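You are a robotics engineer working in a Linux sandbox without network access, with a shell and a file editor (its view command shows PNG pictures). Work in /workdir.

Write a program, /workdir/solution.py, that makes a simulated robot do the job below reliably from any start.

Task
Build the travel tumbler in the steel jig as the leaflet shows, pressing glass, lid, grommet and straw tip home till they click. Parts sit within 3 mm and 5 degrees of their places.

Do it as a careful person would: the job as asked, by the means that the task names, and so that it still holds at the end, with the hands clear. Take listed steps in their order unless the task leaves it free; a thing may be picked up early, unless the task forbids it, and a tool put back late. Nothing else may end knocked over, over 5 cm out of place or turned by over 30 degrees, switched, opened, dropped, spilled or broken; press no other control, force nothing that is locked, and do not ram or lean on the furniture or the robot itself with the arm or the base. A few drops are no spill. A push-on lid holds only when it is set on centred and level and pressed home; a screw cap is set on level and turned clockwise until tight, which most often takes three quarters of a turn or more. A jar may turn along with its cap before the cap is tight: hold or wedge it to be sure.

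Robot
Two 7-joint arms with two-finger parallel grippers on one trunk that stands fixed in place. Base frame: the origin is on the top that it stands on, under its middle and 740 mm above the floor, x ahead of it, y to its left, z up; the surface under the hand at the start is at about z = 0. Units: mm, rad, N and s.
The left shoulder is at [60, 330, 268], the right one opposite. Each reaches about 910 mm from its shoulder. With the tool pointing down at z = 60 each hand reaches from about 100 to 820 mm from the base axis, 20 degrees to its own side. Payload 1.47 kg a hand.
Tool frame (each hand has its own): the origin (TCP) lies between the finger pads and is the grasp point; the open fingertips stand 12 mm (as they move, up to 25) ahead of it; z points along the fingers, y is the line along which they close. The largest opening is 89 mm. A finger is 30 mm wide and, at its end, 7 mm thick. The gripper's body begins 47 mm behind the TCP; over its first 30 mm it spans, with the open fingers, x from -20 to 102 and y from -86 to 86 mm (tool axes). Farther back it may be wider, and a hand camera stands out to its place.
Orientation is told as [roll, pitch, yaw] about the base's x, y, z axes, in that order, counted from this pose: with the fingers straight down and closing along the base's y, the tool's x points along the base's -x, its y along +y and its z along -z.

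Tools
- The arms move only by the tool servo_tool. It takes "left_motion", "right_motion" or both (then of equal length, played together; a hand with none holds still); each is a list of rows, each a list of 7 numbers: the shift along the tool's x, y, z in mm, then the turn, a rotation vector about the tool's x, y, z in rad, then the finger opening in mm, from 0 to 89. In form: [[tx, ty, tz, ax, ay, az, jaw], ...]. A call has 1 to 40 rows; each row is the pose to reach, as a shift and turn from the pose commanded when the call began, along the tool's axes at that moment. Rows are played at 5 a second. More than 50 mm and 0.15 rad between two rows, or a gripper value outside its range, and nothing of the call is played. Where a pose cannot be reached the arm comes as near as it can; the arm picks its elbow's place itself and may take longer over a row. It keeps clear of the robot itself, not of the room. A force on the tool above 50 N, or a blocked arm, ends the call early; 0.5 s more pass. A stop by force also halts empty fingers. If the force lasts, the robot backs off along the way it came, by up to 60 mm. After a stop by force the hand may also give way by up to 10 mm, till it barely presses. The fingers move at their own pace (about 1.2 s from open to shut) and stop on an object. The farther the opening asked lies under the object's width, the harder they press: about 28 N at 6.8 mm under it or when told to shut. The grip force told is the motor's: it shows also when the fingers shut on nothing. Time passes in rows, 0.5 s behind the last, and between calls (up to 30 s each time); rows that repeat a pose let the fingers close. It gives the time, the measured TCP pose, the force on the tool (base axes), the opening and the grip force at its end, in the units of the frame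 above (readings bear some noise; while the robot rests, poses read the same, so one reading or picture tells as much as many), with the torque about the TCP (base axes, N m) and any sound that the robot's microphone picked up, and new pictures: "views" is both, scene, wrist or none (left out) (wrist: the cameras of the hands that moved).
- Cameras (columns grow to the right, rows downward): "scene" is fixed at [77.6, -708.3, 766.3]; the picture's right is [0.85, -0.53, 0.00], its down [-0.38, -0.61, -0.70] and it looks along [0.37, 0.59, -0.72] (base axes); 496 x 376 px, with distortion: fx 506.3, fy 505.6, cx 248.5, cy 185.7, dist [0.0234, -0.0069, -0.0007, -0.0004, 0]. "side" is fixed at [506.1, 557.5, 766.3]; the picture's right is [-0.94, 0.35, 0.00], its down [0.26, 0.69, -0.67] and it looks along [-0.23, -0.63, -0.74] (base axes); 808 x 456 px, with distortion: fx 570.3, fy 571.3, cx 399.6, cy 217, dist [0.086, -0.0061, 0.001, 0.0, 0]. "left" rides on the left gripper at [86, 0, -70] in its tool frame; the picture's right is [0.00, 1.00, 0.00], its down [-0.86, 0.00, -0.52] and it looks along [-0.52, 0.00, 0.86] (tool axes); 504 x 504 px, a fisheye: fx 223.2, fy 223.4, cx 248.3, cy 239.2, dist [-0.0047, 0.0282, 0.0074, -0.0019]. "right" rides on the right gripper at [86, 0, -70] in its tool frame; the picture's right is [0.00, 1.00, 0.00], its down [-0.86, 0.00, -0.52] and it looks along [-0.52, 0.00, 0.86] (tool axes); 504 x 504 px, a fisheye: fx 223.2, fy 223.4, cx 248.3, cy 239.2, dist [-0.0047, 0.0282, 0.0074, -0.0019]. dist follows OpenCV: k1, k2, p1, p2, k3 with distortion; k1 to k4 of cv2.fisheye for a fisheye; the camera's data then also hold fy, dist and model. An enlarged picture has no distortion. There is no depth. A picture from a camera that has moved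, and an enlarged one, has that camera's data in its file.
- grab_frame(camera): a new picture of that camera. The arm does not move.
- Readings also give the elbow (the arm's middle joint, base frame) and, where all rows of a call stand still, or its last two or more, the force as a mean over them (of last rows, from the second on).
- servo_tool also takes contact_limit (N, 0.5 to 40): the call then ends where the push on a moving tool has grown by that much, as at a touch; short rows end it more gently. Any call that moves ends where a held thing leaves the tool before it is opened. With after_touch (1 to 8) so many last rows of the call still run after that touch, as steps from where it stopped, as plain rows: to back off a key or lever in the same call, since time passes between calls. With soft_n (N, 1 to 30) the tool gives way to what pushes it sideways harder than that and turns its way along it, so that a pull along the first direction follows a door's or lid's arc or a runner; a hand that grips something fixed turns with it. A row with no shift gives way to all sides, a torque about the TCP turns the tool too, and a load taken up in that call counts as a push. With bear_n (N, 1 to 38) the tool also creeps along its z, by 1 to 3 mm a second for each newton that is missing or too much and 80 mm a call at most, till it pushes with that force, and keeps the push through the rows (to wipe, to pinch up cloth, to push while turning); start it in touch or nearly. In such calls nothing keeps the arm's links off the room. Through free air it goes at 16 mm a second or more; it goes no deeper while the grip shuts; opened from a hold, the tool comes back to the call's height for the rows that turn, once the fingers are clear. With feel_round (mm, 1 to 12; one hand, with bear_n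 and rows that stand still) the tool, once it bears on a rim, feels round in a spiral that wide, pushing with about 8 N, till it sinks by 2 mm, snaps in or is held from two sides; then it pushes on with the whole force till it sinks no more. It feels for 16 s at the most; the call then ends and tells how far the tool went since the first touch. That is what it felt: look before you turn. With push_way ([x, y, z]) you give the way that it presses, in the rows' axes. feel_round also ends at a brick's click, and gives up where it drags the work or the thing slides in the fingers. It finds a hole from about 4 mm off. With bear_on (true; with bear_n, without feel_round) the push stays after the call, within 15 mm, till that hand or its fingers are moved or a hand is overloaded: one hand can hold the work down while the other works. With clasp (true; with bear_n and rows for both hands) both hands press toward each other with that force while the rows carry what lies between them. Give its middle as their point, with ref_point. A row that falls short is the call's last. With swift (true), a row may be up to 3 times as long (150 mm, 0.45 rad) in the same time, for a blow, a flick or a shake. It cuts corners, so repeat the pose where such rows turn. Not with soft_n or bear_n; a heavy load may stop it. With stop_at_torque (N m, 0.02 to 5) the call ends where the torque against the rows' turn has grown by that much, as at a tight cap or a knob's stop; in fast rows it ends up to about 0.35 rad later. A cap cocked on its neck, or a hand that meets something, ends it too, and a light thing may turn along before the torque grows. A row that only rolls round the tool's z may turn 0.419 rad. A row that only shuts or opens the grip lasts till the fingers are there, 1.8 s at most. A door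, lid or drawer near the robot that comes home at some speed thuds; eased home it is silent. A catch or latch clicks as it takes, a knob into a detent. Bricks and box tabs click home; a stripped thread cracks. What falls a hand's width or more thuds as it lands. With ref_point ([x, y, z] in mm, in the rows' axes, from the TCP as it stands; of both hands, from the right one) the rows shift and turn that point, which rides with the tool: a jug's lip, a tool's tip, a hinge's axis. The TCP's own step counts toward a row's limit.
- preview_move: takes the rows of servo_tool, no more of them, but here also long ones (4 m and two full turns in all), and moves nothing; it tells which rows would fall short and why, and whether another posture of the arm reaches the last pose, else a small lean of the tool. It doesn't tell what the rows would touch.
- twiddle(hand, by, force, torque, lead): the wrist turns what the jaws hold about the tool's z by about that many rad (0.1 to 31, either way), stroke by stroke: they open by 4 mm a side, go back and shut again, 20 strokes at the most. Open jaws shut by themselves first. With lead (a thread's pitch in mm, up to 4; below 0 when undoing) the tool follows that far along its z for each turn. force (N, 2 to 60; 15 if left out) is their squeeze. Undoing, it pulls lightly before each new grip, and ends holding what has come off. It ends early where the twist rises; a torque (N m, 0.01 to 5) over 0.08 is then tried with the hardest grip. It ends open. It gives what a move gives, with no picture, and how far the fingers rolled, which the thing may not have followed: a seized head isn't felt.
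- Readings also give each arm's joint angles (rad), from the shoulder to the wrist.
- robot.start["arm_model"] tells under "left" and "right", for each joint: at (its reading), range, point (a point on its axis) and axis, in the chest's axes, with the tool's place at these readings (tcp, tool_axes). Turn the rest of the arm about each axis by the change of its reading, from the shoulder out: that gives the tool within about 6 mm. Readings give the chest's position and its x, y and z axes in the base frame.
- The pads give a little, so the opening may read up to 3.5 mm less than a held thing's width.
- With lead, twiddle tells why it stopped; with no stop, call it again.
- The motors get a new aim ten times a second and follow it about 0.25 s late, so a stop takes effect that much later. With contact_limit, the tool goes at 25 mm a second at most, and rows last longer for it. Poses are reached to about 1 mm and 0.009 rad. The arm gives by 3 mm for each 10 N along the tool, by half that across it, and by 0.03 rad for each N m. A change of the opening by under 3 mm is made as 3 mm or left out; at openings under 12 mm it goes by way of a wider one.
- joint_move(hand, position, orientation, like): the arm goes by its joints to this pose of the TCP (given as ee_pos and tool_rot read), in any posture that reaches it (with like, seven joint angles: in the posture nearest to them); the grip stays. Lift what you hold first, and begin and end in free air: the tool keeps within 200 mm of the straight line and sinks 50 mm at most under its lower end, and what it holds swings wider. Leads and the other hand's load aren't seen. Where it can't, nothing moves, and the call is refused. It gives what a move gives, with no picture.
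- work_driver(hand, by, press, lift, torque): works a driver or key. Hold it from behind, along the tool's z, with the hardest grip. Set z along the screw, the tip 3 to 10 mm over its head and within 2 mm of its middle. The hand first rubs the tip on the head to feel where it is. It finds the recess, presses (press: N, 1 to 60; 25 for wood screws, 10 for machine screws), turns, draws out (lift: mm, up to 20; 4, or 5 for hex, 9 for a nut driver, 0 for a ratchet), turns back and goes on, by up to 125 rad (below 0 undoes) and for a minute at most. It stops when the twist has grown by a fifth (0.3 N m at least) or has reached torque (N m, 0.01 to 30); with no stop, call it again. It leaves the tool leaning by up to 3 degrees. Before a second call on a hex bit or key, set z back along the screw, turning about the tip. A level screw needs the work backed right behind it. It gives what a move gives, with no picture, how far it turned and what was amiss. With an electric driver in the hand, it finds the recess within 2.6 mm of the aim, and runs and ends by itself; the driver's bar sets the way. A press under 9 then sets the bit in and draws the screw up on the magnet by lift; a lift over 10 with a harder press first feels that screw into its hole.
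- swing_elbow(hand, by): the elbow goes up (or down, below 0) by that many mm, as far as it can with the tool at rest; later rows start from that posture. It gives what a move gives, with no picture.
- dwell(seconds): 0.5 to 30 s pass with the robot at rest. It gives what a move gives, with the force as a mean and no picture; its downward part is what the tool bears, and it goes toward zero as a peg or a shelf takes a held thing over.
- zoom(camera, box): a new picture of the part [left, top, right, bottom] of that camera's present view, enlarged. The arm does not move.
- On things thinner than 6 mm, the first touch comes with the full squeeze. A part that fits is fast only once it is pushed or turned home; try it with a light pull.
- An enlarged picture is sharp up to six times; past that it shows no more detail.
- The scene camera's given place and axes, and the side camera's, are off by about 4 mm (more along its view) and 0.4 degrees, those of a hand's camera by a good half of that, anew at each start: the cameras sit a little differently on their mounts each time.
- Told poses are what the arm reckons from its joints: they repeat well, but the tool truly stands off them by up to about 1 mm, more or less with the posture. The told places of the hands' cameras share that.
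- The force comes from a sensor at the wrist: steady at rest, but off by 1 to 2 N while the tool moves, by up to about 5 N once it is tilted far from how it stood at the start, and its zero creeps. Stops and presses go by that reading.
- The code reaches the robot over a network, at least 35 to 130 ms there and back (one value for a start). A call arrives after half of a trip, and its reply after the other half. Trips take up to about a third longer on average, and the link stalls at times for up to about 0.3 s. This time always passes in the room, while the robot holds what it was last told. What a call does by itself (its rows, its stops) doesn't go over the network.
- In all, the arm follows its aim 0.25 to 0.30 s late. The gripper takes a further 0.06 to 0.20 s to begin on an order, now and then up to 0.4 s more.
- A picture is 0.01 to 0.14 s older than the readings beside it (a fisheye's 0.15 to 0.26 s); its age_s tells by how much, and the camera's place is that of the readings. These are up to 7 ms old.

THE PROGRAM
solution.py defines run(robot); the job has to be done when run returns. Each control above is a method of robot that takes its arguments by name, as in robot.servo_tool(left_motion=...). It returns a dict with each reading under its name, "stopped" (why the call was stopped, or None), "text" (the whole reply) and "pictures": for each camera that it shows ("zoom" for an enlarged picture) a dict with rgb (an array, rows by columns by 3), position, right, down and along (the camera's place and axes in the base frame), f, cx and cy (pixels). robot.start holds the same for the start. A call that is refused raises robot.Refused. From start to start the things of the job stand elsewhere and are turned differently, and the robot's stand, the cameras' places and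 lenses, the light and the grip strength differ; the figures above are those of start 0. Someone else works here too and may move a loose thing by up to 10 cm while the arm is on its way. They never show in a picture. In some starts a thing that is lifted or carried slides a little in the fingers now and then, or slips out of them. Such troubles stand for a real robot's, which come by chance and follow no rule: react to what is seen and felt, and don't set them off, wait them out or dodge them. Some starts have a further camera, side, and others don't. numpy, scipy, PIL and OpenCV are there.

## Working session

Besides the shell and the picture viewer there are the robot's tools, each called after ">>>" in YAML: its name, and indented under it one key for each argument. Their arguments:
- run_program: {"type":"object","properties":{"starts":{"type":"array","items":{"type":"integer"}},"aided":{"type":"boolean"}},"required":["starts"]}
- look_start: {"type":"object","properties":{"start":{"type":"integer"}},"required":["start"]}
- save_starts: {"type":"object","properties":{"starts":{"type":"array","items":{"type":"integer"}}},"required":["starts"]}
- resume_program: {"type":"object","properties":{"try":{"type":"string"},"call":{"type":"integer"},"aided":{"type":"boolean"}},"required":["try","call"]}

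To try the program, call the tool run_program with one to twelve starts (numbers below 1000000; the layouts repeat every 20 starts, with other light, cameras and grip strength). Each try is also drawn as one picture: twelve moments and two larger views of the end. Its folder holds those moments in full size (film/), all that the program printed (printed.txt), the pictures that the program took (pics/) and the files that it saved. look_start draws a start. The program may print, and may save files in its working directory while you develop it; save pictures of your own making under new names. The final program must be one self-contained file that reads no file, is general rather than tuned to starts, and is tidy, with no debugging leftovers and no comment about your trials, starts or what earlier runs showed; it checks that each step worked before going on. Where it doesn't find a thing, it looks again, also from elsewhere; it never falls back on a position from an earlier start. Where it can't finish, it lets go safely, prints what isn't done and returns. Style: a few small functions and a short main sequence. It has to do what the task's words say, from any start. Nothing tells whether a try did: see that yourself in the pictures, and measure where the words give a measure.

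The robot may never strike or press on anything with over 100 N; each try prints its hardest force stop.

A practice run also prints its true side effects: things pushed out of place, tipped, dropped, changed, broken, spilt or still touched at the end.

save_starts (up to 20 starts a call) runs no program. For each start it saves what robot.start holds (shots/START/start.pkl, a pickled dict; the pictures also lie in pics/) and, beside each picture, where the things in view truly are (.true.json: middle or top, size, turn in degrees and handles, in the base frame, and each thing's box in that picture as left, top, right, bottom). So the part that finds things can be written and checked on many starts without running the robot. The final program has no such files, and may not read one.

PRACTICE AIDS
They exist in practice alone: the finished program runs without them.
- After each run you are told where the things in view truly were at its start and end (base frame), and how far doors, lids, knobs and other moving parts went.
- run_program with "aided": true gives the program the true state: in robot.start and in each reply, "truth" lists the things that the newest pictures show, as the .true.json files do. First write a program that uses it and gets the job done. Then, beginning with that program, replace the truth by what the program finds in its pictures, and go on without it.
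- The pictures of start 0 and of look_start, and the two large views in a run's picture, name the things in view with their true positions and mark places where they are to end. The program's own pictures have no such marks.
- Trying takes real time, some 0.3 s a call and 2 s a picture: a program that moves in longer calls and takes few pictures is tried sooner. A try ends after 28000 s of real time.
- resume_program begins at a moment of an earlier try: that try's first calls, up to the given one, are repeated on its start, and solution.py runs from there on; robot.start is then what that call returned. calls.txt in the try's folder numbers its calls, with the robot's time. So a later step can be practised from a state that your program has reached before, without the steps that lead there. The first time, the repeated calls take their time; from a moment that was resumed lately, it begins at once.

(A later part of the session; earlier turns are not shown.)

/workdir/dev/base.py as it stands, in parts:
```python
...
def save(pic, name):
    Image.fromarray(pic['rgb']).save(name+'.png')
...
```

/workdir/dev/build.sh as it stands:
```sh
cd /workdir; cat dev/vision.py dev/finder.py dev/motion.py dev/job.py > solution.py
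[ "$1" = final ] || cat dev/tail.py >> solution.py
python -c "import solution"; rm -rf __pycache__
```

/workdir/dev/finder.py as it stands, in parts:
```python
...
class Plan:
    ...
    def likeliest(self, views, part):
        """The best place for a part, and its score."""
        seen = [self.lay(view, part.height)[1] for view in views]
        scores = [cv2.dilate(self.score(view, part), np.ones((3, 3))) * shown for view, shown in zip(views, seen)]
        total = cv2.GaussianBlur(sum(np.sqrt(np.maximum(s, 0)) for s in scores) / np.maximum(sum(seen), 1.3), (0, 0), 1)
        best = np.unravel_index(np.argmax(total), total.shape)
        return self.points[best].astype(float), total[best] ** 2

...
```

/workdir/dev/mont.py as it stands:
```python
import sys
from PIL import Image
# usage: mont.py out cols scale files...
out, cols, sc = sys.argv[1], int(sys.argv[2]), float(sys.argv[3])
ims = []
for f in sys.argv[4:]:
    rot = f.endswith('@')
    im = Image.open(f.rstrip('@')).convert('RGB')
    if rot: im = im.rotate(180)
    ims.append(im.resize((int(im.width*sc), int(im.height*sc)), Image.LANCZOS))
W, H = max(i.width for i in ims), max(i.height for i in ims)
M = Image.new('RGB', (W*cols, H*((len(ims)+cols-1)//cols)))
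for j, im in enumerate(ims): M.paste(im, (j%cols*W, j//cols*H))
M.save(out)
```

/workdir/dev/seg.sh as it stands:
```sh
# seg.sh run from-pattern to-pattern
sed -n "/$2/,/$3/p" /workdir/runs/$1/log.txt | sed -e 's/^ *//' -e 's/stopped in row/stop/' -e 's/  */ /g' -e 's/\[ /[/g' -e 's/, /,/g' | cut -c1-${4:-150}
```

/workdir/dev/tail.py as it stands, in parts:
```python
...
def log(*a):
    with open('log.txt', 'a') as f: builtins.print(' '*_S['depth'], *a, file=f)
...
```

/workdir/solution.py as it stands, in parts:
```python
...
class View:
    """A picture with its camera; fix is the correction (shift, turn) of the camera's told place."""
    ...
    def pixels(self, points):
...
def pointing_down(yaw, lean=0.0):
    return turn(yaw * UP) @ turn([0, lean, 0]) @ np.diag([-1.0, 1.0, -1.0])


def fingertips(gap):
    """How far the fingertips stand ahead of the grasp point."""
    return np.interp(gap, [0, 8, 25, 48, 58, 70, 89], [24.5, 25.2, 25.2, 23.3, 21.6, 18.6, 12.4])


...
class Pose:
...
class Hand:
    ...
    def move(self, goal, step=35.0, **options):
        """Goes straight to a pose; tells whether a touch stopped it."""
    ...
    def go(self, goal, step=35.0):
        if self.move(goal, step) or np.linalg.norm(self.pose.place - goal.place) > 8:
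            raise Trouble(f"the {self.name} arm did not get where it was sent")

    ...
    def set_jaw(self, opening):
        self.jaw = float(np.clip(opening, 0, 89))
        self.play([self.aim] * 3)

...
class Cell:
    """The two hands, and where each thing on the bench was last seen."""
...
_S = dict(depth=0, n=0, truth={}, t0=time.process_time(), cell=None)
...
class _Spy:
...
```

```bash
cd /workdir; cat > dev/sum.sh <<'E'
# sum.sh run : compact log
grep -v '^ *\. ' /workdir/runs/$1/log.txt | grep -v 'choose_grasp.*call\|> line_up\|> sight\|> bear_down\|> pick\|> seated\|> insert\|< seated True\|likeliest.* \(0.[789]\|1\.\)' | sed -e 's/^ *//' -e 's/  */ /g' -e 's/\[ /[/g' -e 's/ \]/]/g' -e 's/ [0-9.]*s$//' | cut -c1-${2:-170}
E
for s in 0 1; do echo == $s; sh dev/sum.sh 016_start$s; done; sh dev/seg.sh 016_start0 'install left boot' 'Trying'
```

```text
== 0
> survey call 0
> search left (boot,glass,cork band,carry ring) call 9
< search (boot,glass,cork band,carry ring)
> calibrate left call 13
fit jig m0.81 mid [341.7 -42.4 9.] moved [-4.3 7.6 -2.] tilt [0. 0.2] ERR [-1.3 4.6 -2.] T 0 84.0 #16
fit jig m0.77 mid [345.2 -44.7 7.8] moved [-0.8 5.3 -3.2] tilt [0.1 0.2] ERR [2.2 2.3 -3.2] T 0 84.0 #19
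fit jig m0.79 mid [338.2 -45.1 8.2] moved [-7.8 4.9 -2.8] tilt [-0.1 -0.] ERR [-4.8 1.9 -2.8] T 0 84.0 #22
fit jig m0.75 mid [338.3 -45.5 8.3] moved [-7.7 4.5 -2.7] tilt [0. -0.] ERR [-4.7 1.5 -2.7] T 0 84.0 #25
fit jig m0.72 mid [341.7 -42.9 7.9] moved [-4.3 7.1 -3.1] tilt [-0.1 0.1] ERR [-1.3 4.1 -3.1] T 0 84.0 #28
fix [-0.8 -1.2 -4.2 2.7 1.7 1.6] jig [342. -46.4 0.]
> search right (lid,grommet,straw,straw tip) call 30
< search (lid,grommet,straw,straw tip)
> calibrate right call 35
fit jig m0.82 mid [344.4 -49.3 7.2] moved [2.4 -2.9 -3.8] tilt [-0. -0.] ERR [1.4 -2.3 -3.8] T 0 84.0 #38
fit jig m0.81 mid [345.1 -47.2 7.4] moved [3.1 -0.8 -3.6] tilt [0. -0.] ERR [2.1 -0.2 -3.6] T 0 84.0 #41
fit jig m0.79 mid [341.8 -49.5 7.6] moved [-0.1 -3.1 -3.4] tilt [-0. 0.1] ERR [-1.2 -2.5 -3.4] T 0 84.0 #44
fit jig m0.77 mid [341.9 -49.5 7.5] moved [-0.1 -3.1 -3.5] tilt [-0. 0.1] ERR [-1.1 -2.5 -3.5] T 0 84.0 #47
fit jig m0.77 mid [344.1 -49.2 7.1] moved [2.1 -2.8 -3.9] tilt [0. 0.] ERR [1.1 -2.2 -3.9] T 0 84.0 #50
fix [-0.9 0.5 -3.9 0.3 -1.3 -0.9] jig [343. -47.6 0.]
> install left boot call 52
< choose_grasp (1.83,0,0)
fit boot m0.77 mid [260.8 152.5 18.1] moved [-2.2 -2.5 -0.9] tilt [-0. 0.1] ERR [-1.2 0.5 -0.9] T 0 71.0 #57
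! pick Trouble the fingers missed the boot
PRINT Trying again: the fingers missed the boot
> search left (boot) call 62
< search (boot)
< choose_grasp (1.83,0,0)
fit boot m0.71 mid [260.2 152.4 17.9] moved [-0.8 0.4 -1.1] tilt [0. 0.1] ERR [-0.8 1.4 -1.1] T 0 71.0 #72
! pick Trouble the fingers missed the boot
PRINT Trying again: the fingers missed the boot
> search left (boot) call 77
< search (boot)
< choose_grasp (1.83,0,0)
fit boot m0.75 mid [258.9 151.9 17.9] moved [-1.1 0.9 -1.1] tilt [0. 0.1] ERR [-1.1 0.9 -1.1] T 0 71.0 #87
! pick Trouble the fingers missed the boot
PRINT Trying again: the fingers missed the boot
> search left (boot) call 92
< search (boot)
< choose_grasp (1.83,0,0)
fit boot m0.73 mid [258.1 151.5 18.1] moved [-0.9 0.5 -0.9] tilt [0. 0.1] ERR [-0.9 0.5 -0.9] T 0 71.0 #102
! pick Trouble the fingers missed the boot
PRINT Trying again: the fingers missed the boot
> search left (boot) call 107
< search (boot)
! install Trouble the boot could not be taken
PRINT Stopped: the boot could not be taken. Not done: boot, glass, cork band, carry ring, lid, grommet, straw, straw tip
END real 215 cpu 6 clicks 0
== 1
> survey call 0
> search left (boot,glass,cork band,carry ring) call 8
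< search (boot,glass,cork band,carry ring)
> calibrate left call 12
fit jig m0.78 mid [197.3 72.2 11.] moved [-0.7 0.2 0.] tilt [0.1 0.1] ERR [-2.7 -0.8 0.] T 0 96.0 #17
fit jig m0.77 mid [198.5 74.5 11.4] moved [0.5 2.5 0.4] tilt [0.3 0.1] ERR [-1.5 1.5 0.4] T 0 96.0 #22
fit jig m0.78 mid [198.7 70.7 11.] moved [0.7 -1.3 -0.] tilt [0. 0.] ERR [-1.3 -2.3 -0.] T 0 96.0 #25
fit jig m0.76 mid [199.2 71.1 11.1] moved [1.2 -0.9 0.1] tilt [-0.1 0.1] ERR [-0.8 -1.9 0.1] T 0 96.0 #28
fit jig m0.68 mid [198. 73. 10.6] moved [0. 1. -0.4] tilt [0.2 0.2] ERR [-2. -0. -0.4] T 0 96.0 #31
fix [-1.4 -0.1 0.1 -1.4 -2.1 -3.] jig [199.4 72.9 0.]
> search right (lid,grommet,straw,straw tip) call 33
< search (lid,grommet,straw,straw tip)
> calibrate right call 37
fit jig m0.84 mid [200.8 73.8 8.3] moved [1.3 1. -2.7] tilt [0. -0.1] ERR [0.8 0.8 -2.7] T 0 96.0 #40
fit jig m0.80 mid [201.1 74.3 7.9] moved [1.7 1.5 -3.1] tilt [0.2 0.] ERR [1.1 1.3 -3.1] T 0 96.0 #43
fit jig m0.77 mid [200.2 72.6 7.9] moved [0.7 -0.3 -3.1] tilt [-0. -0.] ERR [0.2 -0.4 -3.1] T 0 96.0 #46
fit jig m0.75 mid [200.4 72.4 8.2] moved [0.9 -0.5 -2.8] tilt [-0.1 -0.1] ERR [0.4 -0.6 -2.8] T 0 96.0 #49
fit jig m0.75 mid [201.2 72.9 7.8] moved [1.8 0.1 -3.2] tilt [0.1 -0.1] ERR [1.2 -0.1 -3.2] T 0 96.0 #52
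fix [-1.7 0.6 -2.8 -3. 3.4 -0.5] jig [200.2 73.5 0.]
> install left boot call 54
< choose_grasp (2.09,-0.10,0)
fit boot m0.07 mid [225.2 246.7 19.1] moved [-4.8 6.7 0.1] tilt [-0. -0.] ERR [-44.8 -0.3 0.1] T 0 91.0 #59
! pick Trouble the boot is not where it was
PRINT Trying again: the boot is not where it was
> search left (boot) call 61
< search (boot)
< choose_grasp (0.52,0,0)
fit boot m0.67 mid [268.7 246.8 18.1] moved [-1.3 1.8 -0.9] tilt [0.1 0.1] ERR [-1.3 -0.2 -0.9] T 0 91.0 #71
fit boot m0.48 mid [200.3 99.7 60.8] moved [-0.2 -0.6 0.8] tilt [0.2 0.3] ERR [-0.7 0.7 -0.2] T 0 150.0 #79
fit jig m0.83 mid [199.5 73.1 10.8] moved [-0.7 -0.4 -0.2] tilt [0. 0.1] ERR [-0.5 0.1 -0.2] T 0 96.0 #79
< sight 0.93
fit boot m0.65 mid [199.9 73.5 25.1] moved [0.4 0.4 -0.9] tilt [-0.1 0.2] ERR [-0.1 0.5 -0.9] T 0 150.0 #86
> install left glass call 86
< choose_grasp (1.57,0,0)
fit glass m0.87 mid [338.7 337.4 69.4] moved [1.7 1.4 -0.6] tilt [0.1 0.1] ERR [-1.3 -0.6 -0.6] T 0 91.0 #90
fit glass m0.76 mid [200.7 97.5 128.8] moved [0.1 0.5 -0.4] tilt [-0.6 -0.] ERR [-0.3 0.5 -1.2] T 1 91.0 #98
fit boot m0.66 mid [199.9 72.8 24.9] moved [-0. -0.7 -0.3] tilt [-0. 0.1] ERR [-0.1 -0.2 -1.1] T 0 150.0 #98
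< sight 0.80
> push_home left glass call 110
! push_home Trouble the left arm did not get where it was sent
! install Trouble the left arm did not get where it was sent
PRINT Stopped: the left arm did not get where it was sent. Not done: glass, cork band, carry ring, lid, grommet, straw, straw tip
END real 235 cpu 6 clicks 1
> install left boot call 52
> pick left boot () call 52
. l 3 t112 [350.5,480.0,329.6] [-0.1 0.2 89.9] F [-0.3,0.2,0.1] gap 80.9 0.0 
> choose_grasp left () call 53
< choose_grasp (1.83,0,0)
. l 11 t115 [262.0,154.7,330.0] [-0.1 -0.1 105. ] F [0.0,-0.3,0.4] gap 80.9 0.1 
. l 26 t120 [263.1,155.1,200.9] [-0.1 0. 104.9] F [-0.2,-0.5,0.3] gap 80.9 0.1 
. l 26 t126 [262.9,155.3,76.1] [-0.1 0. 105. ] F [-0.1,-0.3,0.1] gap 80.9 0.0 
fit boot m0.77 mid [260.8 152.5 18.1] moved [-2.2 -2.5 -0.9] tilt [-0. 0.1] ERR [-1.2 0.5 -0.9] T 0 71.0 #57 0.1s
. l 2 t128 [260.1,152.4,61.7] [-0.1 0. 105. ] F [-0.4,0.0,0.2] gap 80.9 0.0 
. l 9 t130 [260.9,152.6,39.9] [-0.1 0. 105. ] F [-0.1,-0.1,0.6] gap 80.9 0.1 
. l 3 t132 [261.0,152.6,41.5] [-0.1 -0.1 105. ] F [-1.1,0.7,4.1] gap 51.1 3.6 
! pick Trouble the fingers missed the boot
PRINT Trying again: the fingers missed the boot
```

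```bash
cd /workdir; sh dev/seg.sh 016_start1 'bear_down left 7' 'END' 170; for s in 3 4; do echo == $s; sh dev/sum.sh 016_start$s | grep -v 'fit jig.*#[0-5][0-9]$\|search'; done
```

```text
== 3
> survey call 0
> calibrate left call 12
fix [-1.6 1.5 1.4 0.5 -2. -0.6] jig [226.6 147.5 0.]
> calibrate right call 33
fix [3. 0.9 -0.1 -3.8 1.5 -1.4] jig [225.8 144.7 0.]
> install left boot call 50
< choose_grasp (2.36,-0.20,0)
fit boot m0.73 mid [231.6 348.3 18.4] moved [-0.4 3.3 -0.6] tilt [-0.1 0.1] ERR [-0.4 1.3 -0.6] T 0 93.0 #55
fit boot m0.68 mid [226.2 171.9 60.] moved [0.1 0.8 0.6] tilt [-0. -0.1] ERR [0.2 1.9 -0.] T 0 48.0 #62
fit jig m0.75 mid [226.3 147.6 10.8] moved [0.5 2.9 -0.2] tilt [-0. 0.] ERR [0.3 1.6 -0.2] T 0 136.0 #62
< sight 2.93
fit boot m0.62 mid [226.6 147.2 25.6] moved [0.3 -0.4 -0.4] tilt [-0.2 -0.5] ERR [0.6 2.2 -0.4] T 0 48.0 #69
> install left glass call 69
< choose_grasp (1.57,0,0)
fit glass m0.94 mid [336.7 447.3 69.3] moved [1.7 2.3 -0.7] tilt [-0.2 -0.1] ERR [-0.3 1.3 -0.7] T 0 93.0 #73
fit glass m0.81 mid [226.6 170.9 128.3] moved [0.2 -0.2 -0.2] tilt [-0.2 0.2] ERR [0.6 1.9 -0.7] T 0 93.0 #81
fit boot m0.69 mid [226.9 146.3 25.3] moved [0.2 -0.8 -0.2] tilt [-0.2 -0.5] ERR [0.9 1.3 -0.7] T 0 48.0 #81
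< sight 0.90
fit glass m0.92 mid [227.3 146.9 80.5] moved [0.5 0.7 -0.5] tilt [-0.1 -0.2] ERR [0.3 1.9 -0.5] T 0 93.0 #94
> install left cork band call 94
< choose_grasp (1.57,0,0)
fit cork band m0.86 mid [342.2 353.7 25.6] moved [2.2 2.7 -0.4] tilt [-0.1 -0.] ERR [0.2 1.7 -0.4] T 0 93.0 #98
fit cork band m0.73 mid [227.1 172.2 190.2] moved [0.3 -0.2 0.1] tilt [-0.1 0.] ERR [0.1 1.2 -0.8] T 0 100.0 #105
fit glass m0.84 mid [227.2 146.9 80.3] moved [-0.1 0. -0.2] tilt [-0.1 -0.1] ERR [0.2 1.9 -0.7] T 0 93.0 #105
< sight 0.32
fit cork band m0.94 mid [227.9 146. 95.8] moved [0.9 -0.7 0.8] tilt [-0.1 0.] ERR [0.9 1. 0.8] T 0 100.0 #112
> install left carry ring call 112
< choose_grasp (1.31,0,-1)
fit carry ring m0.67 mid [237.6 435.4 10.4] moved [1.6 3.4 -0.6] tilt [-0. -0.1] head 153 ERR [-0.6 1.6 -0.6] T 0 153.0 #116
fit carry ring m0.31 mid [200.3 141. 168.1] moved [-1.7 -0.8 -7.1] tilt [-2.2 -2.] head -89 ERR [-1.3 -0.5 -3.9] T 6 -93.0 #123
fit glass m0.85 mid [227.4 146.5 80.2] moved [0.2 -0.4 -0.1] tilt [-0.2 -0.3] ERR [0.4 1.5 -0.8] T 0 93.0 #123
< sight inf
fit carry ring m0.36 mid [200.3 141.2 168.6] moved [-1.8 -0.8 -6.7] tilt [-1. -2.3] head -90 ERR [-1.3 -1.3 -3.4] T 6 -93.0 #125
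fit glass m0.83 mid [227.4 146.4 80.5] moved [0.3 -0.5 0.2] tilt [-0.1 -0.2] ERR [0.4 1.4 -0.5] T 0 93.0 #125
< sight inf
fit carry ring m0.41 mid [201.8 127.9 167.2] moved [-2. -1. -8.] tilt [-2.3 -2.6] head -92 ERR [-1.8 -1.6 -4.8] T 6 -93.0 #127
fit glass m0.80 mid [227.6 146.5 80.6] moved [0.4 -0.4 0.2] tilt [-0.2 -0.2] ERR [0.6 1.5 -0.4] T 0 93.0 #127
< sight inf
fit carry ring m0.42 mid [197.5 152.5 168.] moved [-1.9 -0.6 -6.8] tilt [-0.3 -3.2] head -91 ERR [-1.1 -1. -3.] T 6 -93.0 #129
fit glass m0.89 mid [227.3 147. 80.2] moved [0.2 0.1 -0.1] tilt [-0.2 -0.2] ERR [0.3 2. -0.8] T 0 93.0 #129
< sight inf
! line_up Trouble the carry ring and its place do not show clearly
! insert Trouble the carry ring and its place do not show clearly
PRINT Trying again: the carry ring and its place do not show clearly
! install Trouble the carry ring and its place do not show clearly
PRINT Stopped: the carry ring and its place do not show clearly. Not done: carry ring, lid, grommet, straw, straw tip
END real 261 cpu 10 clicks 1
== 4
> survey call 0
> calibrate left call 13
fix [0.7 -1.4 2. 1.3 -0.7 -0.2] jig [285.6 -122.1 0.]
> calibrate right call 34
fix [1.6 0.1 -0.6 -0.5 -3.5 -2.4] jig [286.5 -123.2 0.]
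> install left boot call 51
< choose_grasp (1.83,0,0)
fit boot m0.74 mid [286.8 134.4 18.3] moved [-1.2 0.4 -0.7] tilt [-0. 0.1] ERR [-1.2 1.4 -0.7] T 0 84.0 #56
! pick Trouble the fingers missed the boot
PRINT Trying again: the fingers missed the boot
< choose_grasp (1.83,0,0)
fit boot m0.74 mid [286.7 134.5 18.2] moved [-1.3 0.5 -0.8] tilt [-0. 0.1] ERR [-0.3 1.5 -0.8] T 0 84.0 #71
! pick Trouble the fingers missed the boot
PRINT Trying again: the fingers missed the boot
< choose_grasp (1.83,0,0)
fit boot m0.73 mid [286.6 134.6 18.4] moved [-1.4 0.6 -0.6] tilt [-0. 0.1] ERR [-0.4 1.6 -0.6] T 0 85.0 #86
! pick Trouble the fingers missed the boot
PRINT Trying again: the fingers missed the boot
< choose_grasp (1.83,0,0)
fit boot m0.73 mid [286.6 134.2 18.2] moved [-1.4 0.2 -0.8] tilt [-0. 0.1] ERR [-0.4 1.2 -0.8] T 0 84.0 #101
fit boot m0.59 mid [285.9 -97. 59.6] moved [-0.8 -0.1 0.4] tilt [-0. -0.4] ERR [-1.1 1. -0.4] T 0 70.0 #108
fit jig m0.84 mid [285.2 -122.2 11.3] moved [-1.3 1. 0.3] tilt [-0. -0.] ERR [-0.8 0.8 0.3] T 0 -170.0 #108
< sight 1.65
fit boot m0.72 mid [285.8 -122.1 25.] moved [0.6 0. -1.] tilt [-0.1 0.2] ERR [-0.2 1.9 -1.] T 0 70.0 #115
> install left glass call 115
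< choose_grasp (1.57,0,0)
fit glass m0.92 mid [406.2 216.1 69.6] moved [-0.8 -1.9 -0.4] tilt [-0. -0.2] ERR [-0.8 1.1 -0.4] T 0 84.0 #119
fit glass m0.85 mid [285.7 -97.7 127.] moved [-0.6 0.7 -0.4] tilt [-0.1 0.2] ERR [-0.3 1.3 -1.] T 0 84.0 #127
fit boot m0.65 mid [285.6 -122.6 24.9] moved [-0.1 -0.5 -0.1] tilt [-0.1 0.2] ERR [-0.4 1.4 -1.1] T 0 70.0 #127
< sight 0.71
fit glass m0.92 mid [285.5 -122.4 80.2] moved [-0.1 0.2 -0.8] tilt [0. -0.2] ERR [-0.5 0.6 -0.8] T 0 83.0 #142
> install left cork band call 142
< choose_grasp (1.57,0,0)
fit cork band m0.03 mid [403.8 133. 26.2] moved [6.8 10. 0.2] tilt [-0. -0.] ERR [1.8 -54. 0.2] T 0 84.0 #146
! pick Trouble the cork band is not where it was
PRINT Trying again: the cork band is not where it was
< choose_grasp (1.57,0,0)
fit cork band m0.81 mid [401. 188.4 25.4] moved [0. 0.4 -0.6] tilt [-0. -0.] ERR [-1. 1.4 -0.6] T 0 84.0 #158
fit cork band m0.73 mid [286.2 -97.3 190.8] moved [-0.4 0.3 0.] tilt [-0.1 -0.] ERR [-0.8 0.7 -0.2] T 0 84.0 #165
fit glass m0.80 mid [285.8 -121.8 80.2] moved [0.4 0.6 -0.] tilt [0. -0.2] ERR [-0.2 1.2 -0.8] T 0 83.0 #165
< sight 0.74
fit cork band m0.94 mid [285.8 -122. 94.6] moved [-0.1 0. -0.4] tilt [-0. -0.1] ERR [-1.2 1. -0.4] T 0 84.0 #172
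> install left carry ring call 172
< choose_grasp (0.52,0,-1)
fit carry ring m0.67 mid [306.3 219.6 10.6] moved [0.3 -0.4 -0.4] tilt [-0.1 -0.1] head 144 ERR [-0.1 1.4 -0.4] T 0 144.0 #176
fit carry ring m0.63 mid [262.6 -111.4 174.3] moved [-0.6 0.9 0.2] tilt [-0. 0.6] head -88 ERR [-1. 1.1 -0.7] T 0 -88.0 #183
fit glass m0.92 mid [285.8 -122.4 80.5] moved [-0. -0.6 0.4] tilt [-0.1 -0.1] ERR [-0.2 1.6 -0.5] T 0 83.0 #183
< sight 1.95
fit carry ring m0.35 mid [285. -122.6 136.6] moved [-0.7 -0.1 14.6] tilt [-0.7 -0.5] head -89 ERR [-0.8 0.9 -3.4] T 9 -89.0 #190
< seated False
> push_home left carry ring call 190
! push_home Trouble the left arm did not get where it was sent
! install Trouble the left arm did not get where it was sent
PRINT Stopped: the left arm did not get where it was sent. Not done: carry ring, lid, grommet, straw, straw tip
END real 389 cpu 11 clicks 1
```

```bash
cd /workdir; sh dev/seg.sh 016_start1 'insert left glass' 'END' 170 | tail -34;  sh dev/seg.sh 016_start4 'install left carry' 'END' 170; sh dev/seg.sh 016_start3 'install left carry' 'sight inf' 170
```

```text
> sight left boot call 97
fit glass m0.76 mid [200.7 97.5 128.8] moved [0.1 0.5 -0.4] tilt [-0.6 -0. ] ERR [-0.3 0.5 -1.2] T 1 91.0 #98 0.4s
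fit boot m0.66 mid [199.9 72.8 24.9] moved [-0. -0.7 -0.3] tilt [-0. 0.1] ERR [-0.1 -0.2 -1.1] T 0 150.0 #98 0.1s
< sight 0.80
. l 2 t210 [200.9,72.2,170.9] [0. -0.3 90. ] F [0.3,0.3,-0.9] gap 48.3 22.5 
. l 2 t211 [200.2,72.9,165.0] [0. -0.3 90.1] F [0.4,0.3,-0.8] gap 48.3 22.6 
. l 15 t215 [200.7,72.4,138.5] [0. -0.3 90.1] F [0.0,0.5,0.6] gap 48.3 22.3 stop 15 (left hand)
> bear_down left 17.84 call 101
. l 2 t216 [200.3,72.8,138.3] [-0.1 -0.2 90.1] F [0.6,0.6,3.5] gap 48.3 22.4 
. l 2 t217 [200.7,72.1,138.2] [0. -0.3 90.1] F [-0.4,1.5,7.3] gap 48.3 22.2 
. l 2 t218 [200.3,72.0,138.1] [-0.2 -0.2 90.1] F [0.2,1.6,10.7] gap 48.3 22.8 
. l 2 t219 [200.6,71.9,138.0] [-0.1 0. 90. ] F [-1.0,1.9,14.8] gap 48.3 22.1 
. l 2 t220 [200.0,71.6,137.8] [-0.3 0. 90.1] F [0.4,1.6,14.2] gap 48.3 22.8 
. l 2 t221 [200.0,71.9,137.6] [-0.4 0.2 90. ] F [0.1,0.9,17.3] gap 48.3 22.2 
. l 2 t222 [199.6,73.0,138.2] [-0.1 -0.2 90.1] F [0.8,-0.2,0.8] gap 48.3 22.6 
. l 3 t224 [199.6,73.0,138.2] [-0.1 -0.2 90.1] F [0.2,0.1,0.0] gap 63.9 0.1 
. l 6 t226 [199.3,72.8,196.4] [-0.1 -0.2 90.1] F [0.4,0.3,0.1] gap 63.9 0.1 
> push_home left glass call 110
. l 3 t228 [199.1,73.2,195.6] [-0.1 -0.2 90.1] F [0.3,0.3,0.4] gap 38.0 0.0 
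. l 2 t229 [200.3,72.6,178.9] [-0.1 -0.2 90.1] F [0.2,0.3,0.2] gap 38.0 0.0 
. l 7 t231 [200.4,72.1,171.1] [-0.1 -0.2 90.1] F [0.3,0.3,0.8] gap 38.0 0.2 stop 6 (left hand)
> bear_down left 47 call 113
. l 2 t232 [200.0,72.2,170.9] [-0.1 -0.1 90.1] F [0.4,0.4,3.8] gap 38.0 0.3 
. l 2 t233 [200.4,72.4,170.8] [-0.1 0. 90.1] F [0.3,0.5,6.0] gap 38.4 0.6 
. l 2 t234 [200.6,72.2,170.7] [-0.1 0.1 90.1] F [0.1,0.5,9.7] gap 38.4 1.3 
. l 2 t235 [200.7,71.1,170.5] [-0.3 0.1 90. ] F [0.1,1.0,12.9] gap 38.9 2.1 
. l 2 t236 [199.8,72.6,169.5] [-0.2 0.3 89.9] F [-1.6,0.4,15.2] gap 39.6 2.5 
. l 2 t238 [199.2,72.5,167.6] [-0.1 0.3 90.1] F [-2.4,0.0,15.0] gap 43.7 2.8 heard: snap
. l 2 t240 [199.4,73.1,169.7] [-0.1 0. 90.1] F [0.0,-0.4,4.0] gap 37.5 0.6 
. l 4 t241 [199.4,73.0,192.2] [-0.3 0. 90. ] F [0.0,0.4,0.3] gap 37.5 0.0 stop 3 (left hand): the held thing left the tool; the commanded pose is now the measured one
! push_home Trouble the left arm did not get where it was sent
! install Trouble the left arm did not get where it was sent
PRINT Stopped: the left arm did not get where it was sent. Not done: glass,cork band,carry ring,lid,grommet,straw,straw tip
END real 235 cpu 6 clicks 1
> install left carry ring call 172
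> pick left carry ring () call 172
. l 3 t341 [285.8,-122.4,195.9] [0.1 -0.1 90.2] F [-0.1,-0.3,0.2] gap 29.9 0.0 
> choose_grasp left () call 173
< choose_grasp (0.52,0,-1)
. l 11 t345 [317.2,199.0,196.2] [-0.1 -0.1 30. ] F [-0.2,-0.6,0.2] gap 29.9 0.2 
. l 28 t351 [317.4,199.1,64.1] [0. -0.1 30.1] F [-0.3,-0.1,0.1] gap 29.9 0.0 
fit carry ring m0.67 mid [306.3 219.6 10.6] moved [0.3 -0.4 -0.4] tilt [-0.1 -0.1] head 144 ERR [-0.1 1.4 -0.4] T 0 144.0 #176 0.2s
. l 2 t352 [318.1,198.8,49.7] [0. -0.1 30.1] F [-0.4,-0.4,0.5] gap 29.9 0.0 
. l 6 t354 [318.1,198.7,37.0] [0. -0.1 30.1] F [-0.4,-0.2,0.4] gap 29.9 0.0 
. l 3 t356 [318.1,198.7,37.0] [0. -0.1 30.1] F [-0.7,-0.3,0.5] gap 8.4 27.8 
. l 6 t358 [318.0,198.8,67.0] [0. -0.1 30.1] F [-0.5,-0.2,-0.3] gap 8.4 27.9 
> insert left carry ring call 180
> line_up left glass call 180
. l 7 t360 [318.1,199.0,201.9] [0. -0.1 30.1] F [-0.4,-0.3,-0.3] gap 8.4 28.3 
. l 18 t364 [273.2,-90.4,200.6] [-0.2 -0.1 156.1] F [-0.2,-0.4,0.3] gap 8.4 27.9 
> sight left glass call 182
fit carry ring m0.63 mid [262.6 -111.4 174.3] moved [-0.6 0.9 0.2] tilt [-0. 0.6] head -88 ERR [-1. 1.1 -0.7] T 0 -88.0 #183 0.5s
fit glass m0.92 mid [285.8 -122.4 80.5] moved [-0. -0.6 0.4] tilt [-0.1 -0.1] ERR [-0.2 1.6 -0.5] T 0 83.0 #183 0.2s
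< sight 1.95
. l 2 t366 [298.2,-101.4,187.1] [-1. -0.3 154.1] F [-0.3,-0.3,0.5] gap 8.4 27.3 
. l 2 t367 [297.0,-103.2,182.2] [-1. -0.3 154.1] F [-0.2,-0.2,0.4] gap 8.4 28.1 
. l 8 t369 [297.5,-102.8,171.3] [-1. -0.3 154.1] F [-0.6,-0.1,0.8] gap 8.4 28.5 stop 8 (left hand)
. l 2 t370 [296.6,-103.0,172.3] [-1. -0.3 154.1] F [-0.1,-0.1,0.5] gap 8.4 27.8 
. l 3 t372 [296.6,-103.0,172.3] [-1. -0.3 154.1] F [-0.2,-0.1,0.5] gap 24.4 0.1 
. l 4 t373 [296.5,-102.8,201.4] [-1. -0.3 154.1] F [-0.2,-0.8,0.1] gap 24.4 0.1 
> seated left carry ring call 189
fit carry ring m0.35 mid [285. -122.6 136.6] moved [-0.7 -0.1 14.6] tilt [-0.7 -0.5] head -89 ERR [-0.8 0.9 -3.4] T 9 -89.0 #190 0.5s
< seated False
> push_home left carry ring call 190
. l 3 t376 [296.5,-102.8,201.2] [-1. -0.4 154.1] F [-0.1,-0.7,0.1] gap 51.3 0.1 
. l 2 t377 [285.7,-122.8,181.6] [-0.3 -0.1 154.1] F [-0.3,0.0,0.4] gap 51.3 0.1 
. l 17 t379 [286.3,-122.2,165.7] [-0.3 -0.1 154.1] F [-0.3,-0.1,-1.2] gap 51.9 1.7 stop 10 (left hand)
> bear_down left 10 call 193
. l 2 t380 [286.4,-122.5,165.7] [-0.2 0. 154.1] F [0.3,-0.2,2.0] gap 51.9 1.5 
. l 2 t381 [286.2,-122.7,165.5] [-0.2 0.1 154.2] F [0.5,0.1,4.8] gap 51.9 1.3 
. l 2 t382 [286.0,-123.9,165.0] [-0.1 0.1 154.1] F [0.0,0.3,7.7] gap 52.4 2.1 
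. l 2 t383 [285.9,-123.6,164.7] [0.1 0.2 154.1] F [0.3,0.0,9.3] gap 52.4 3.4 
. l 2 t384 [285.9,-123.4,164.6] [0.2 0.3 154.1] F [0.2,-0.1,9.3] gap 52.8 3.2 
. l 2 t385 [285.9,-122.7,164.3] [0.3 0.4 154.1] F [0.2,-0.4,10.6] gap 52.8 4.2 
. l 2 t386 [285.3,-122.8,165.0] [-0.1 0. 154.1] F [0.1,-0.6,1.5] gap 51.9 2.0 
. l 5 t388 [285.5,-122.0,192.2] [-0.3 0. 154.1] F [0.3,-0.1,-1.3] gap 51.9 2.1 stop 4 (left hand): the held thing left the tool; the commanded pose is now the measured on
! push_home Trouble the left arm did not get where it was sent
! install Trouble the left arm did not get where it was sent
PRINT Stopped: the left arm did not get where it was sent. Not done: carry ring,lid,grommet,straw,straw tip
END real 389 cpu 11 clicks 1
> install left carry ring call 112
> pick left carry ring () call 112
. l 3 t216 [226.9,147.7,195.3] [0. -0.2 90. ] F [0.1,-0.3,0.1] gap 30.1 0.0 
> choose_grasp left () call 113
< choose_grasp (1.31,0,-1)
. l 10 t220 [258.8,425.5,194.6] [0.1 0. 74.9] F [0.5,-0.7,0.6] gap 30.1 0.1 
. l 28 t226 [259.5,425.4,63.8] [0.1 -0.1 75. ] F [0.5,-0.5,0.3] gap 30.1 0.1 
fit carry ring m0.67 mid [237.6 435.4 10.4] moved [1.6 3.4 -0.6] tilt [-0. -0.1] head 153 ERR [-0.6 1.6 -0.6] T 0 153.0 #116 0.2s
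. l 2 t227 [260.8,428.7,49.5] [0.1 -0.1 75. ] F [0.3,-0.3,0.4] gap 30.1 0.0 
. l 6 t229 [261.0,429.1,36.0] [0.1 -0.1 75. ] F [0.3,-0.2,0.1] gap 30.1 0.0 
. l 3 t230 [260.9,429.1,35.9] [0.1 -0.1 75. ] F [0.3,-0.2,0.2] gap 7.7 28.1 
. l 7 t232 [261.3,428.7,66.3] [0.1 -0.1 75. ] F [0.2,-0.2,0.1] gap 7.7 28.2 
> insert left carry ring call 120
> line_up left glass call 120
. l 7 t235 [261.2,429.1,201.5] [0.1 -0.1 74.9] F [0.2,-0.5,-0.1] gap 8.0 28.2 
. l 17 t238 [197.0,165.6,200.6] [0.3 0.1 -168.2] F [0.4,-0.3,0.2] gap 8.0 28.0 
> sight left glass call 122
fit carry ring m0.31 mid [200.3 141. 168.1] moved [-1.7 -0.8 -7.1] tilt [-2.2 -2. ] head -89 ERR [-1.3 -0.5 -3.9] T 6 -93.0 #123 0.3s
fit glass m0.85 mid [227.4 146.5 80.2] moved [0.2 -0.4 -0.1] tilt [-0.2 -0.3] ERR [0.4 1.5 -0.8] T 0 93.0 #123 0.1s
< sight inf
```

```bash
cd /workdir; python dev/mont.py tmp/m.png 3 0.9 runs/016_start3/fit116_ring.jpg runs/016_start3/fit123_ring.jpg runs/016_start3/fit127_ring.jpg runs/016_start4/fit176_ring.jpg runs/016_start4/fit183_ring.jpg runs/016_start4/fit190_ring.jpg
```

```text
(no output)
```

View /workdir/tmp/m.png

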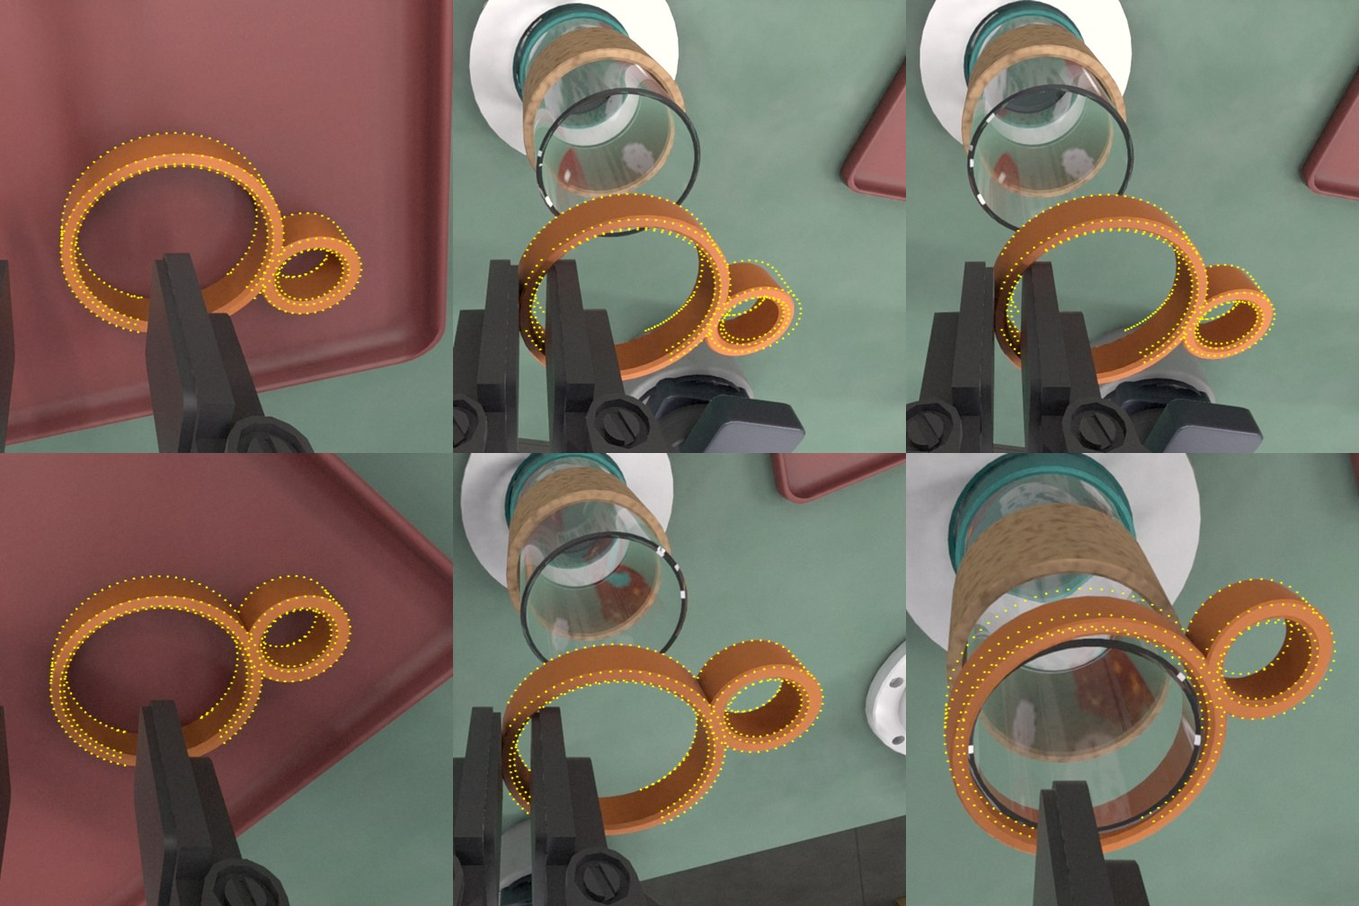

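```bash
cd /workdir; sed -n '186,192p' runs/016_start4/calls.txt | cut -c1-150; cat > dev/probe_base.py <<'E'

# ---- probe harness
def truth(robot, cam='scene'):
    r = robot.r.grab_frame(camera=cam); return {t['name'].split()[-1]: t for t in r.get('truth', [])}
def tell(robot, *names, cams=('scene',)):
    T = {}
    for c in cams: T.update(truth(robot, c))
    log('TRUTH', *['%s %s t%s y%s' % (n, T[n]['centre'], T[n]['tilt'], T[n]['yaw']) for n in names if n in T]); return T
def snap(robot, name, point, size=70, cam='scene'):
    p = robot.r.grab_frame(camera=cam)['pictures'][cam]; v = View(p); u = v.pixels(np.array(point, float)); h = size/2*v.focal[0]/np.linalg.norm(point-v.eye)
    z = robot.r.zoom(camera=cam, box=[int(u[0]-h), int(u[1]-h), int(u[0]+h), int(u[1]+h)])['pictures']['zoom']['rgb']
    Image.fromarray((255*(z/255)**.7).astype(np.uint8)).save(name+'.jpg')
def probe_cell(robot, fixes={}, jaws={}):
    start = dict(robot.r.start); start['pictures'] = {n: robot.r.grab_frame(camera=n)['pictures'][n] for n in ('left', 'right')}
    robot.start = start
    cell = Cell(robot); _S['cell'] = cell
    for h in cell.hands:
        h.fix = np.array(fixes.get(h.name, np.zeros(6)))*[1, 1, 1, 1e-3, 1e-3, 1e-3]; h.jaw = jaws.get(h.name, h.gap)
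    return cell
def run(robot):
    try: probe(_Spy(robot))
    except Exception: log(traceback.format_exc())
E
cat > dev/probe.sh <<'E'
cd /workdir; sh dev/build.sh; cat dev/probe_base.py $1 >> solution.py
E
cat > dev/q1.py <<'E'
def probe(robot):
    cell = probe_cell(robot); h = cell.hands[0]
    c = np.array([285.7, -122.3, 140])
    tell(robot, 'ring', 'glass', cams=('scene', 'left'))
    h.set_jaw(51.5)
    def at(z): return Pose(np.r_[c[:2], z+fingertips(51.5)], pointing_down(np.radians(154.1)))
    h.go(at(158))
    for i, z in enumerate((152, 149, 147, 145, 143)):
        h.move(at(z), 1); tell(robot, 'ring', 'glass', cams=('left',))
        snap(robot, 'a%d' % i, c, 110); snap(robot, 'b%d' % i, c, 100, 'left')
E
sh dev/probe.sh dev/q1.py
```

```text
186 368.9 s servo_tool
187 369.9 s servo_tool
188 371.6 s servo_tool
189 373.0 s servo_tool
190 373.1 s zoom
191 375.6 s servo_tool
192 376.6 s servo_tool
```

>>> resume_program:
  try: "016_start4"
  call: 190
  aided: true

```text
start 4: the program ran to its end; ended at 387 s after 36 calls; force stops 0; side effects: tumbler glass is still touched; tumbler loop is still touched; picture: runs/017_start4/film.png
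truly, at the start (base frame, mm): steel jig middle [286.0, -123.0, 11.0], turned -170.0 degrees; silicone boot middle [288.0, 133.0, 19.0], turned 84.0 degrees; cork band middle [397.0, 122.0, 26.0], turned 84.0 degrees; carry ring middle [297.0, 226.0, 11.0], turned 144.0 degrees; long steel straw middle [406.0, -378.0, 103.0], turned 91.0 degrees; slim tumbler glass middle [407.0, 215.0, 70.0], turned 84.0 degrees; tumbler lid middle [405.0, -286.0, 19.0], turned 91.0 degrees; straw grommet middle [295.0, -287.0, 15.0], turned 91.0 degrees; straw tip middle [296.0, -379.0, 21.0], turned 91.0 degrees; tumbler leaflet middle [605.0, -32.0, 133.0], turned -88.0 degrees; tea towel middle [490.0, -599.0, 23.0], its own corners [[623.0, -512.0, 22.0], [606.0, -596.0, 1.0], [393.0, -636.0, 1.0], [514.0, -572.0, 45.0]], 24% lying open; red body tray middle [347.0, 174.0, 7.0], turned -96.0 degrees; red lid tray middle [351.0, -334.0, 15.0], turned -89.0 degrees
truly, at the end (base frame, mm): steel jig middle [286.0, -123.0, 11.0], turned -170.0 degrees; silicone boot middle [286.0, -124.0, 26.0], turned 70.0 degrees; cork band middle [286.0, -123.0, 95.0], turned 85.0 degrees; carry ring middle [286.0, -136.0, 139.0], turned -89.0 degrees; long steel straw middle [406.0, -378.0, 103.0], turned 91.0 degrees; slim tumbler glass middle [286.0, -124.0, 81.0], turned 84.0 degrees; tumbler lid middle [405.0, -286.0, 19.0], turned 91.0 degrees; straw grommet middle [295.0, -287.0, 15.0], turned 91.0 degrees; straw tip middle [296.0, -379.0, 21.0], turned 91.0 degrees; red lid tray middle [351.0, -334.0, 15.0], turned -89.0 degrees; tumbler leaflet middle [605.0, -32.0, 133.0], turned -88.0 degrees; red body tray middle [347.0, 174.0, 7.0], turned -96.0 degrees; tea towel middle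 [490.0, -599.0, 23.0], its own corners [[623.0, -512.0, 22.0], [606.0, -596.0, 1.0], [393.0, -636.0, 1.0], [514.0, -572.0, 45.0]], 24% lying open
```

```bash
cd /workdir; R=runs/017_start4; cut -c1-150 $R/log.txt; python dev/mont.py tmp/m.png 4 0.7 $R/a0.jpg $R/a2.jpg $R/a3.jpg $R/a4.jpg $R/b0.jpg $R/b2.jpg $R/b3.jpg $R/b4.jpg
```

```text
 TRUTH ring [286.0, -135.0, 140.0] t9 y-89.0 glass [286.0, -124.0, 81.0] t0 y83.0
 . l 3 t376 [296.4, -103.2, 201.1] [ -1.   -0.3 154.1] F [-0.3, -0.7, 0.2] gap 51.3 0.0 
 . l 2 t376 [285.8, -121.8, 180.4] [ -0.1  -0.1 154.1] F [-0.1, -0.2, 0.4] gap 51.3 0.1 
 . l 7 t378 [286.0, -122.0, 174.8] [ -0.1   0.  154.1] F [-0.3, -0.4, 0.6] gap 51.3 0.1 
 TRUTH ring [286.0, -135.0, 140.0] t9 y-89.0 glass [286.0, -124.0, 81.0] t0 y83.0
 . l 5 t381 [286.2, -122.4, 172.1] [  0.    0.  154.1] F [-0.2, -0.6, 0.5] gap 51.3 0.0 
 TRUTH ring [286.0, -135.0, 140.0] t9 y-89.0 glass [286.0, -124.0, 81.0] t0 y83.0
 . l 4 t383 [285.3, -122.0, 169.8] [ -0.1   0.  154.1] F [0.2, -0.3, 0.2] gap 51.3 0.0 
 TRUTH ring [286.0, -136.0, 140.0] t9 y-89.0 glass [286.0, -124.0, 81.0] t0 y83.0
 . l 4 t384 [285.9, -122.1, 167.8] [ -0.1   0.  154.1] F [0.2, 0.3, 0.8] gap 51.3 0.0 
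 TRUTH ring [286.0, -136.0, 140.0] t9 y-89.0 glass [286.0, -124.0, 81.0] t0 y83.0
 . l 4 t386 [286.1, -122.2, 166.5] [  0.    0.  154.1] F [0.0, 0.1, 1.6] gap 51.7 1.2 
 TRUTH ring [286.0, -136.0, 139.0] t9 y-89.0 glass [286.0, -124.0, 81.0] t0 y84.0
```

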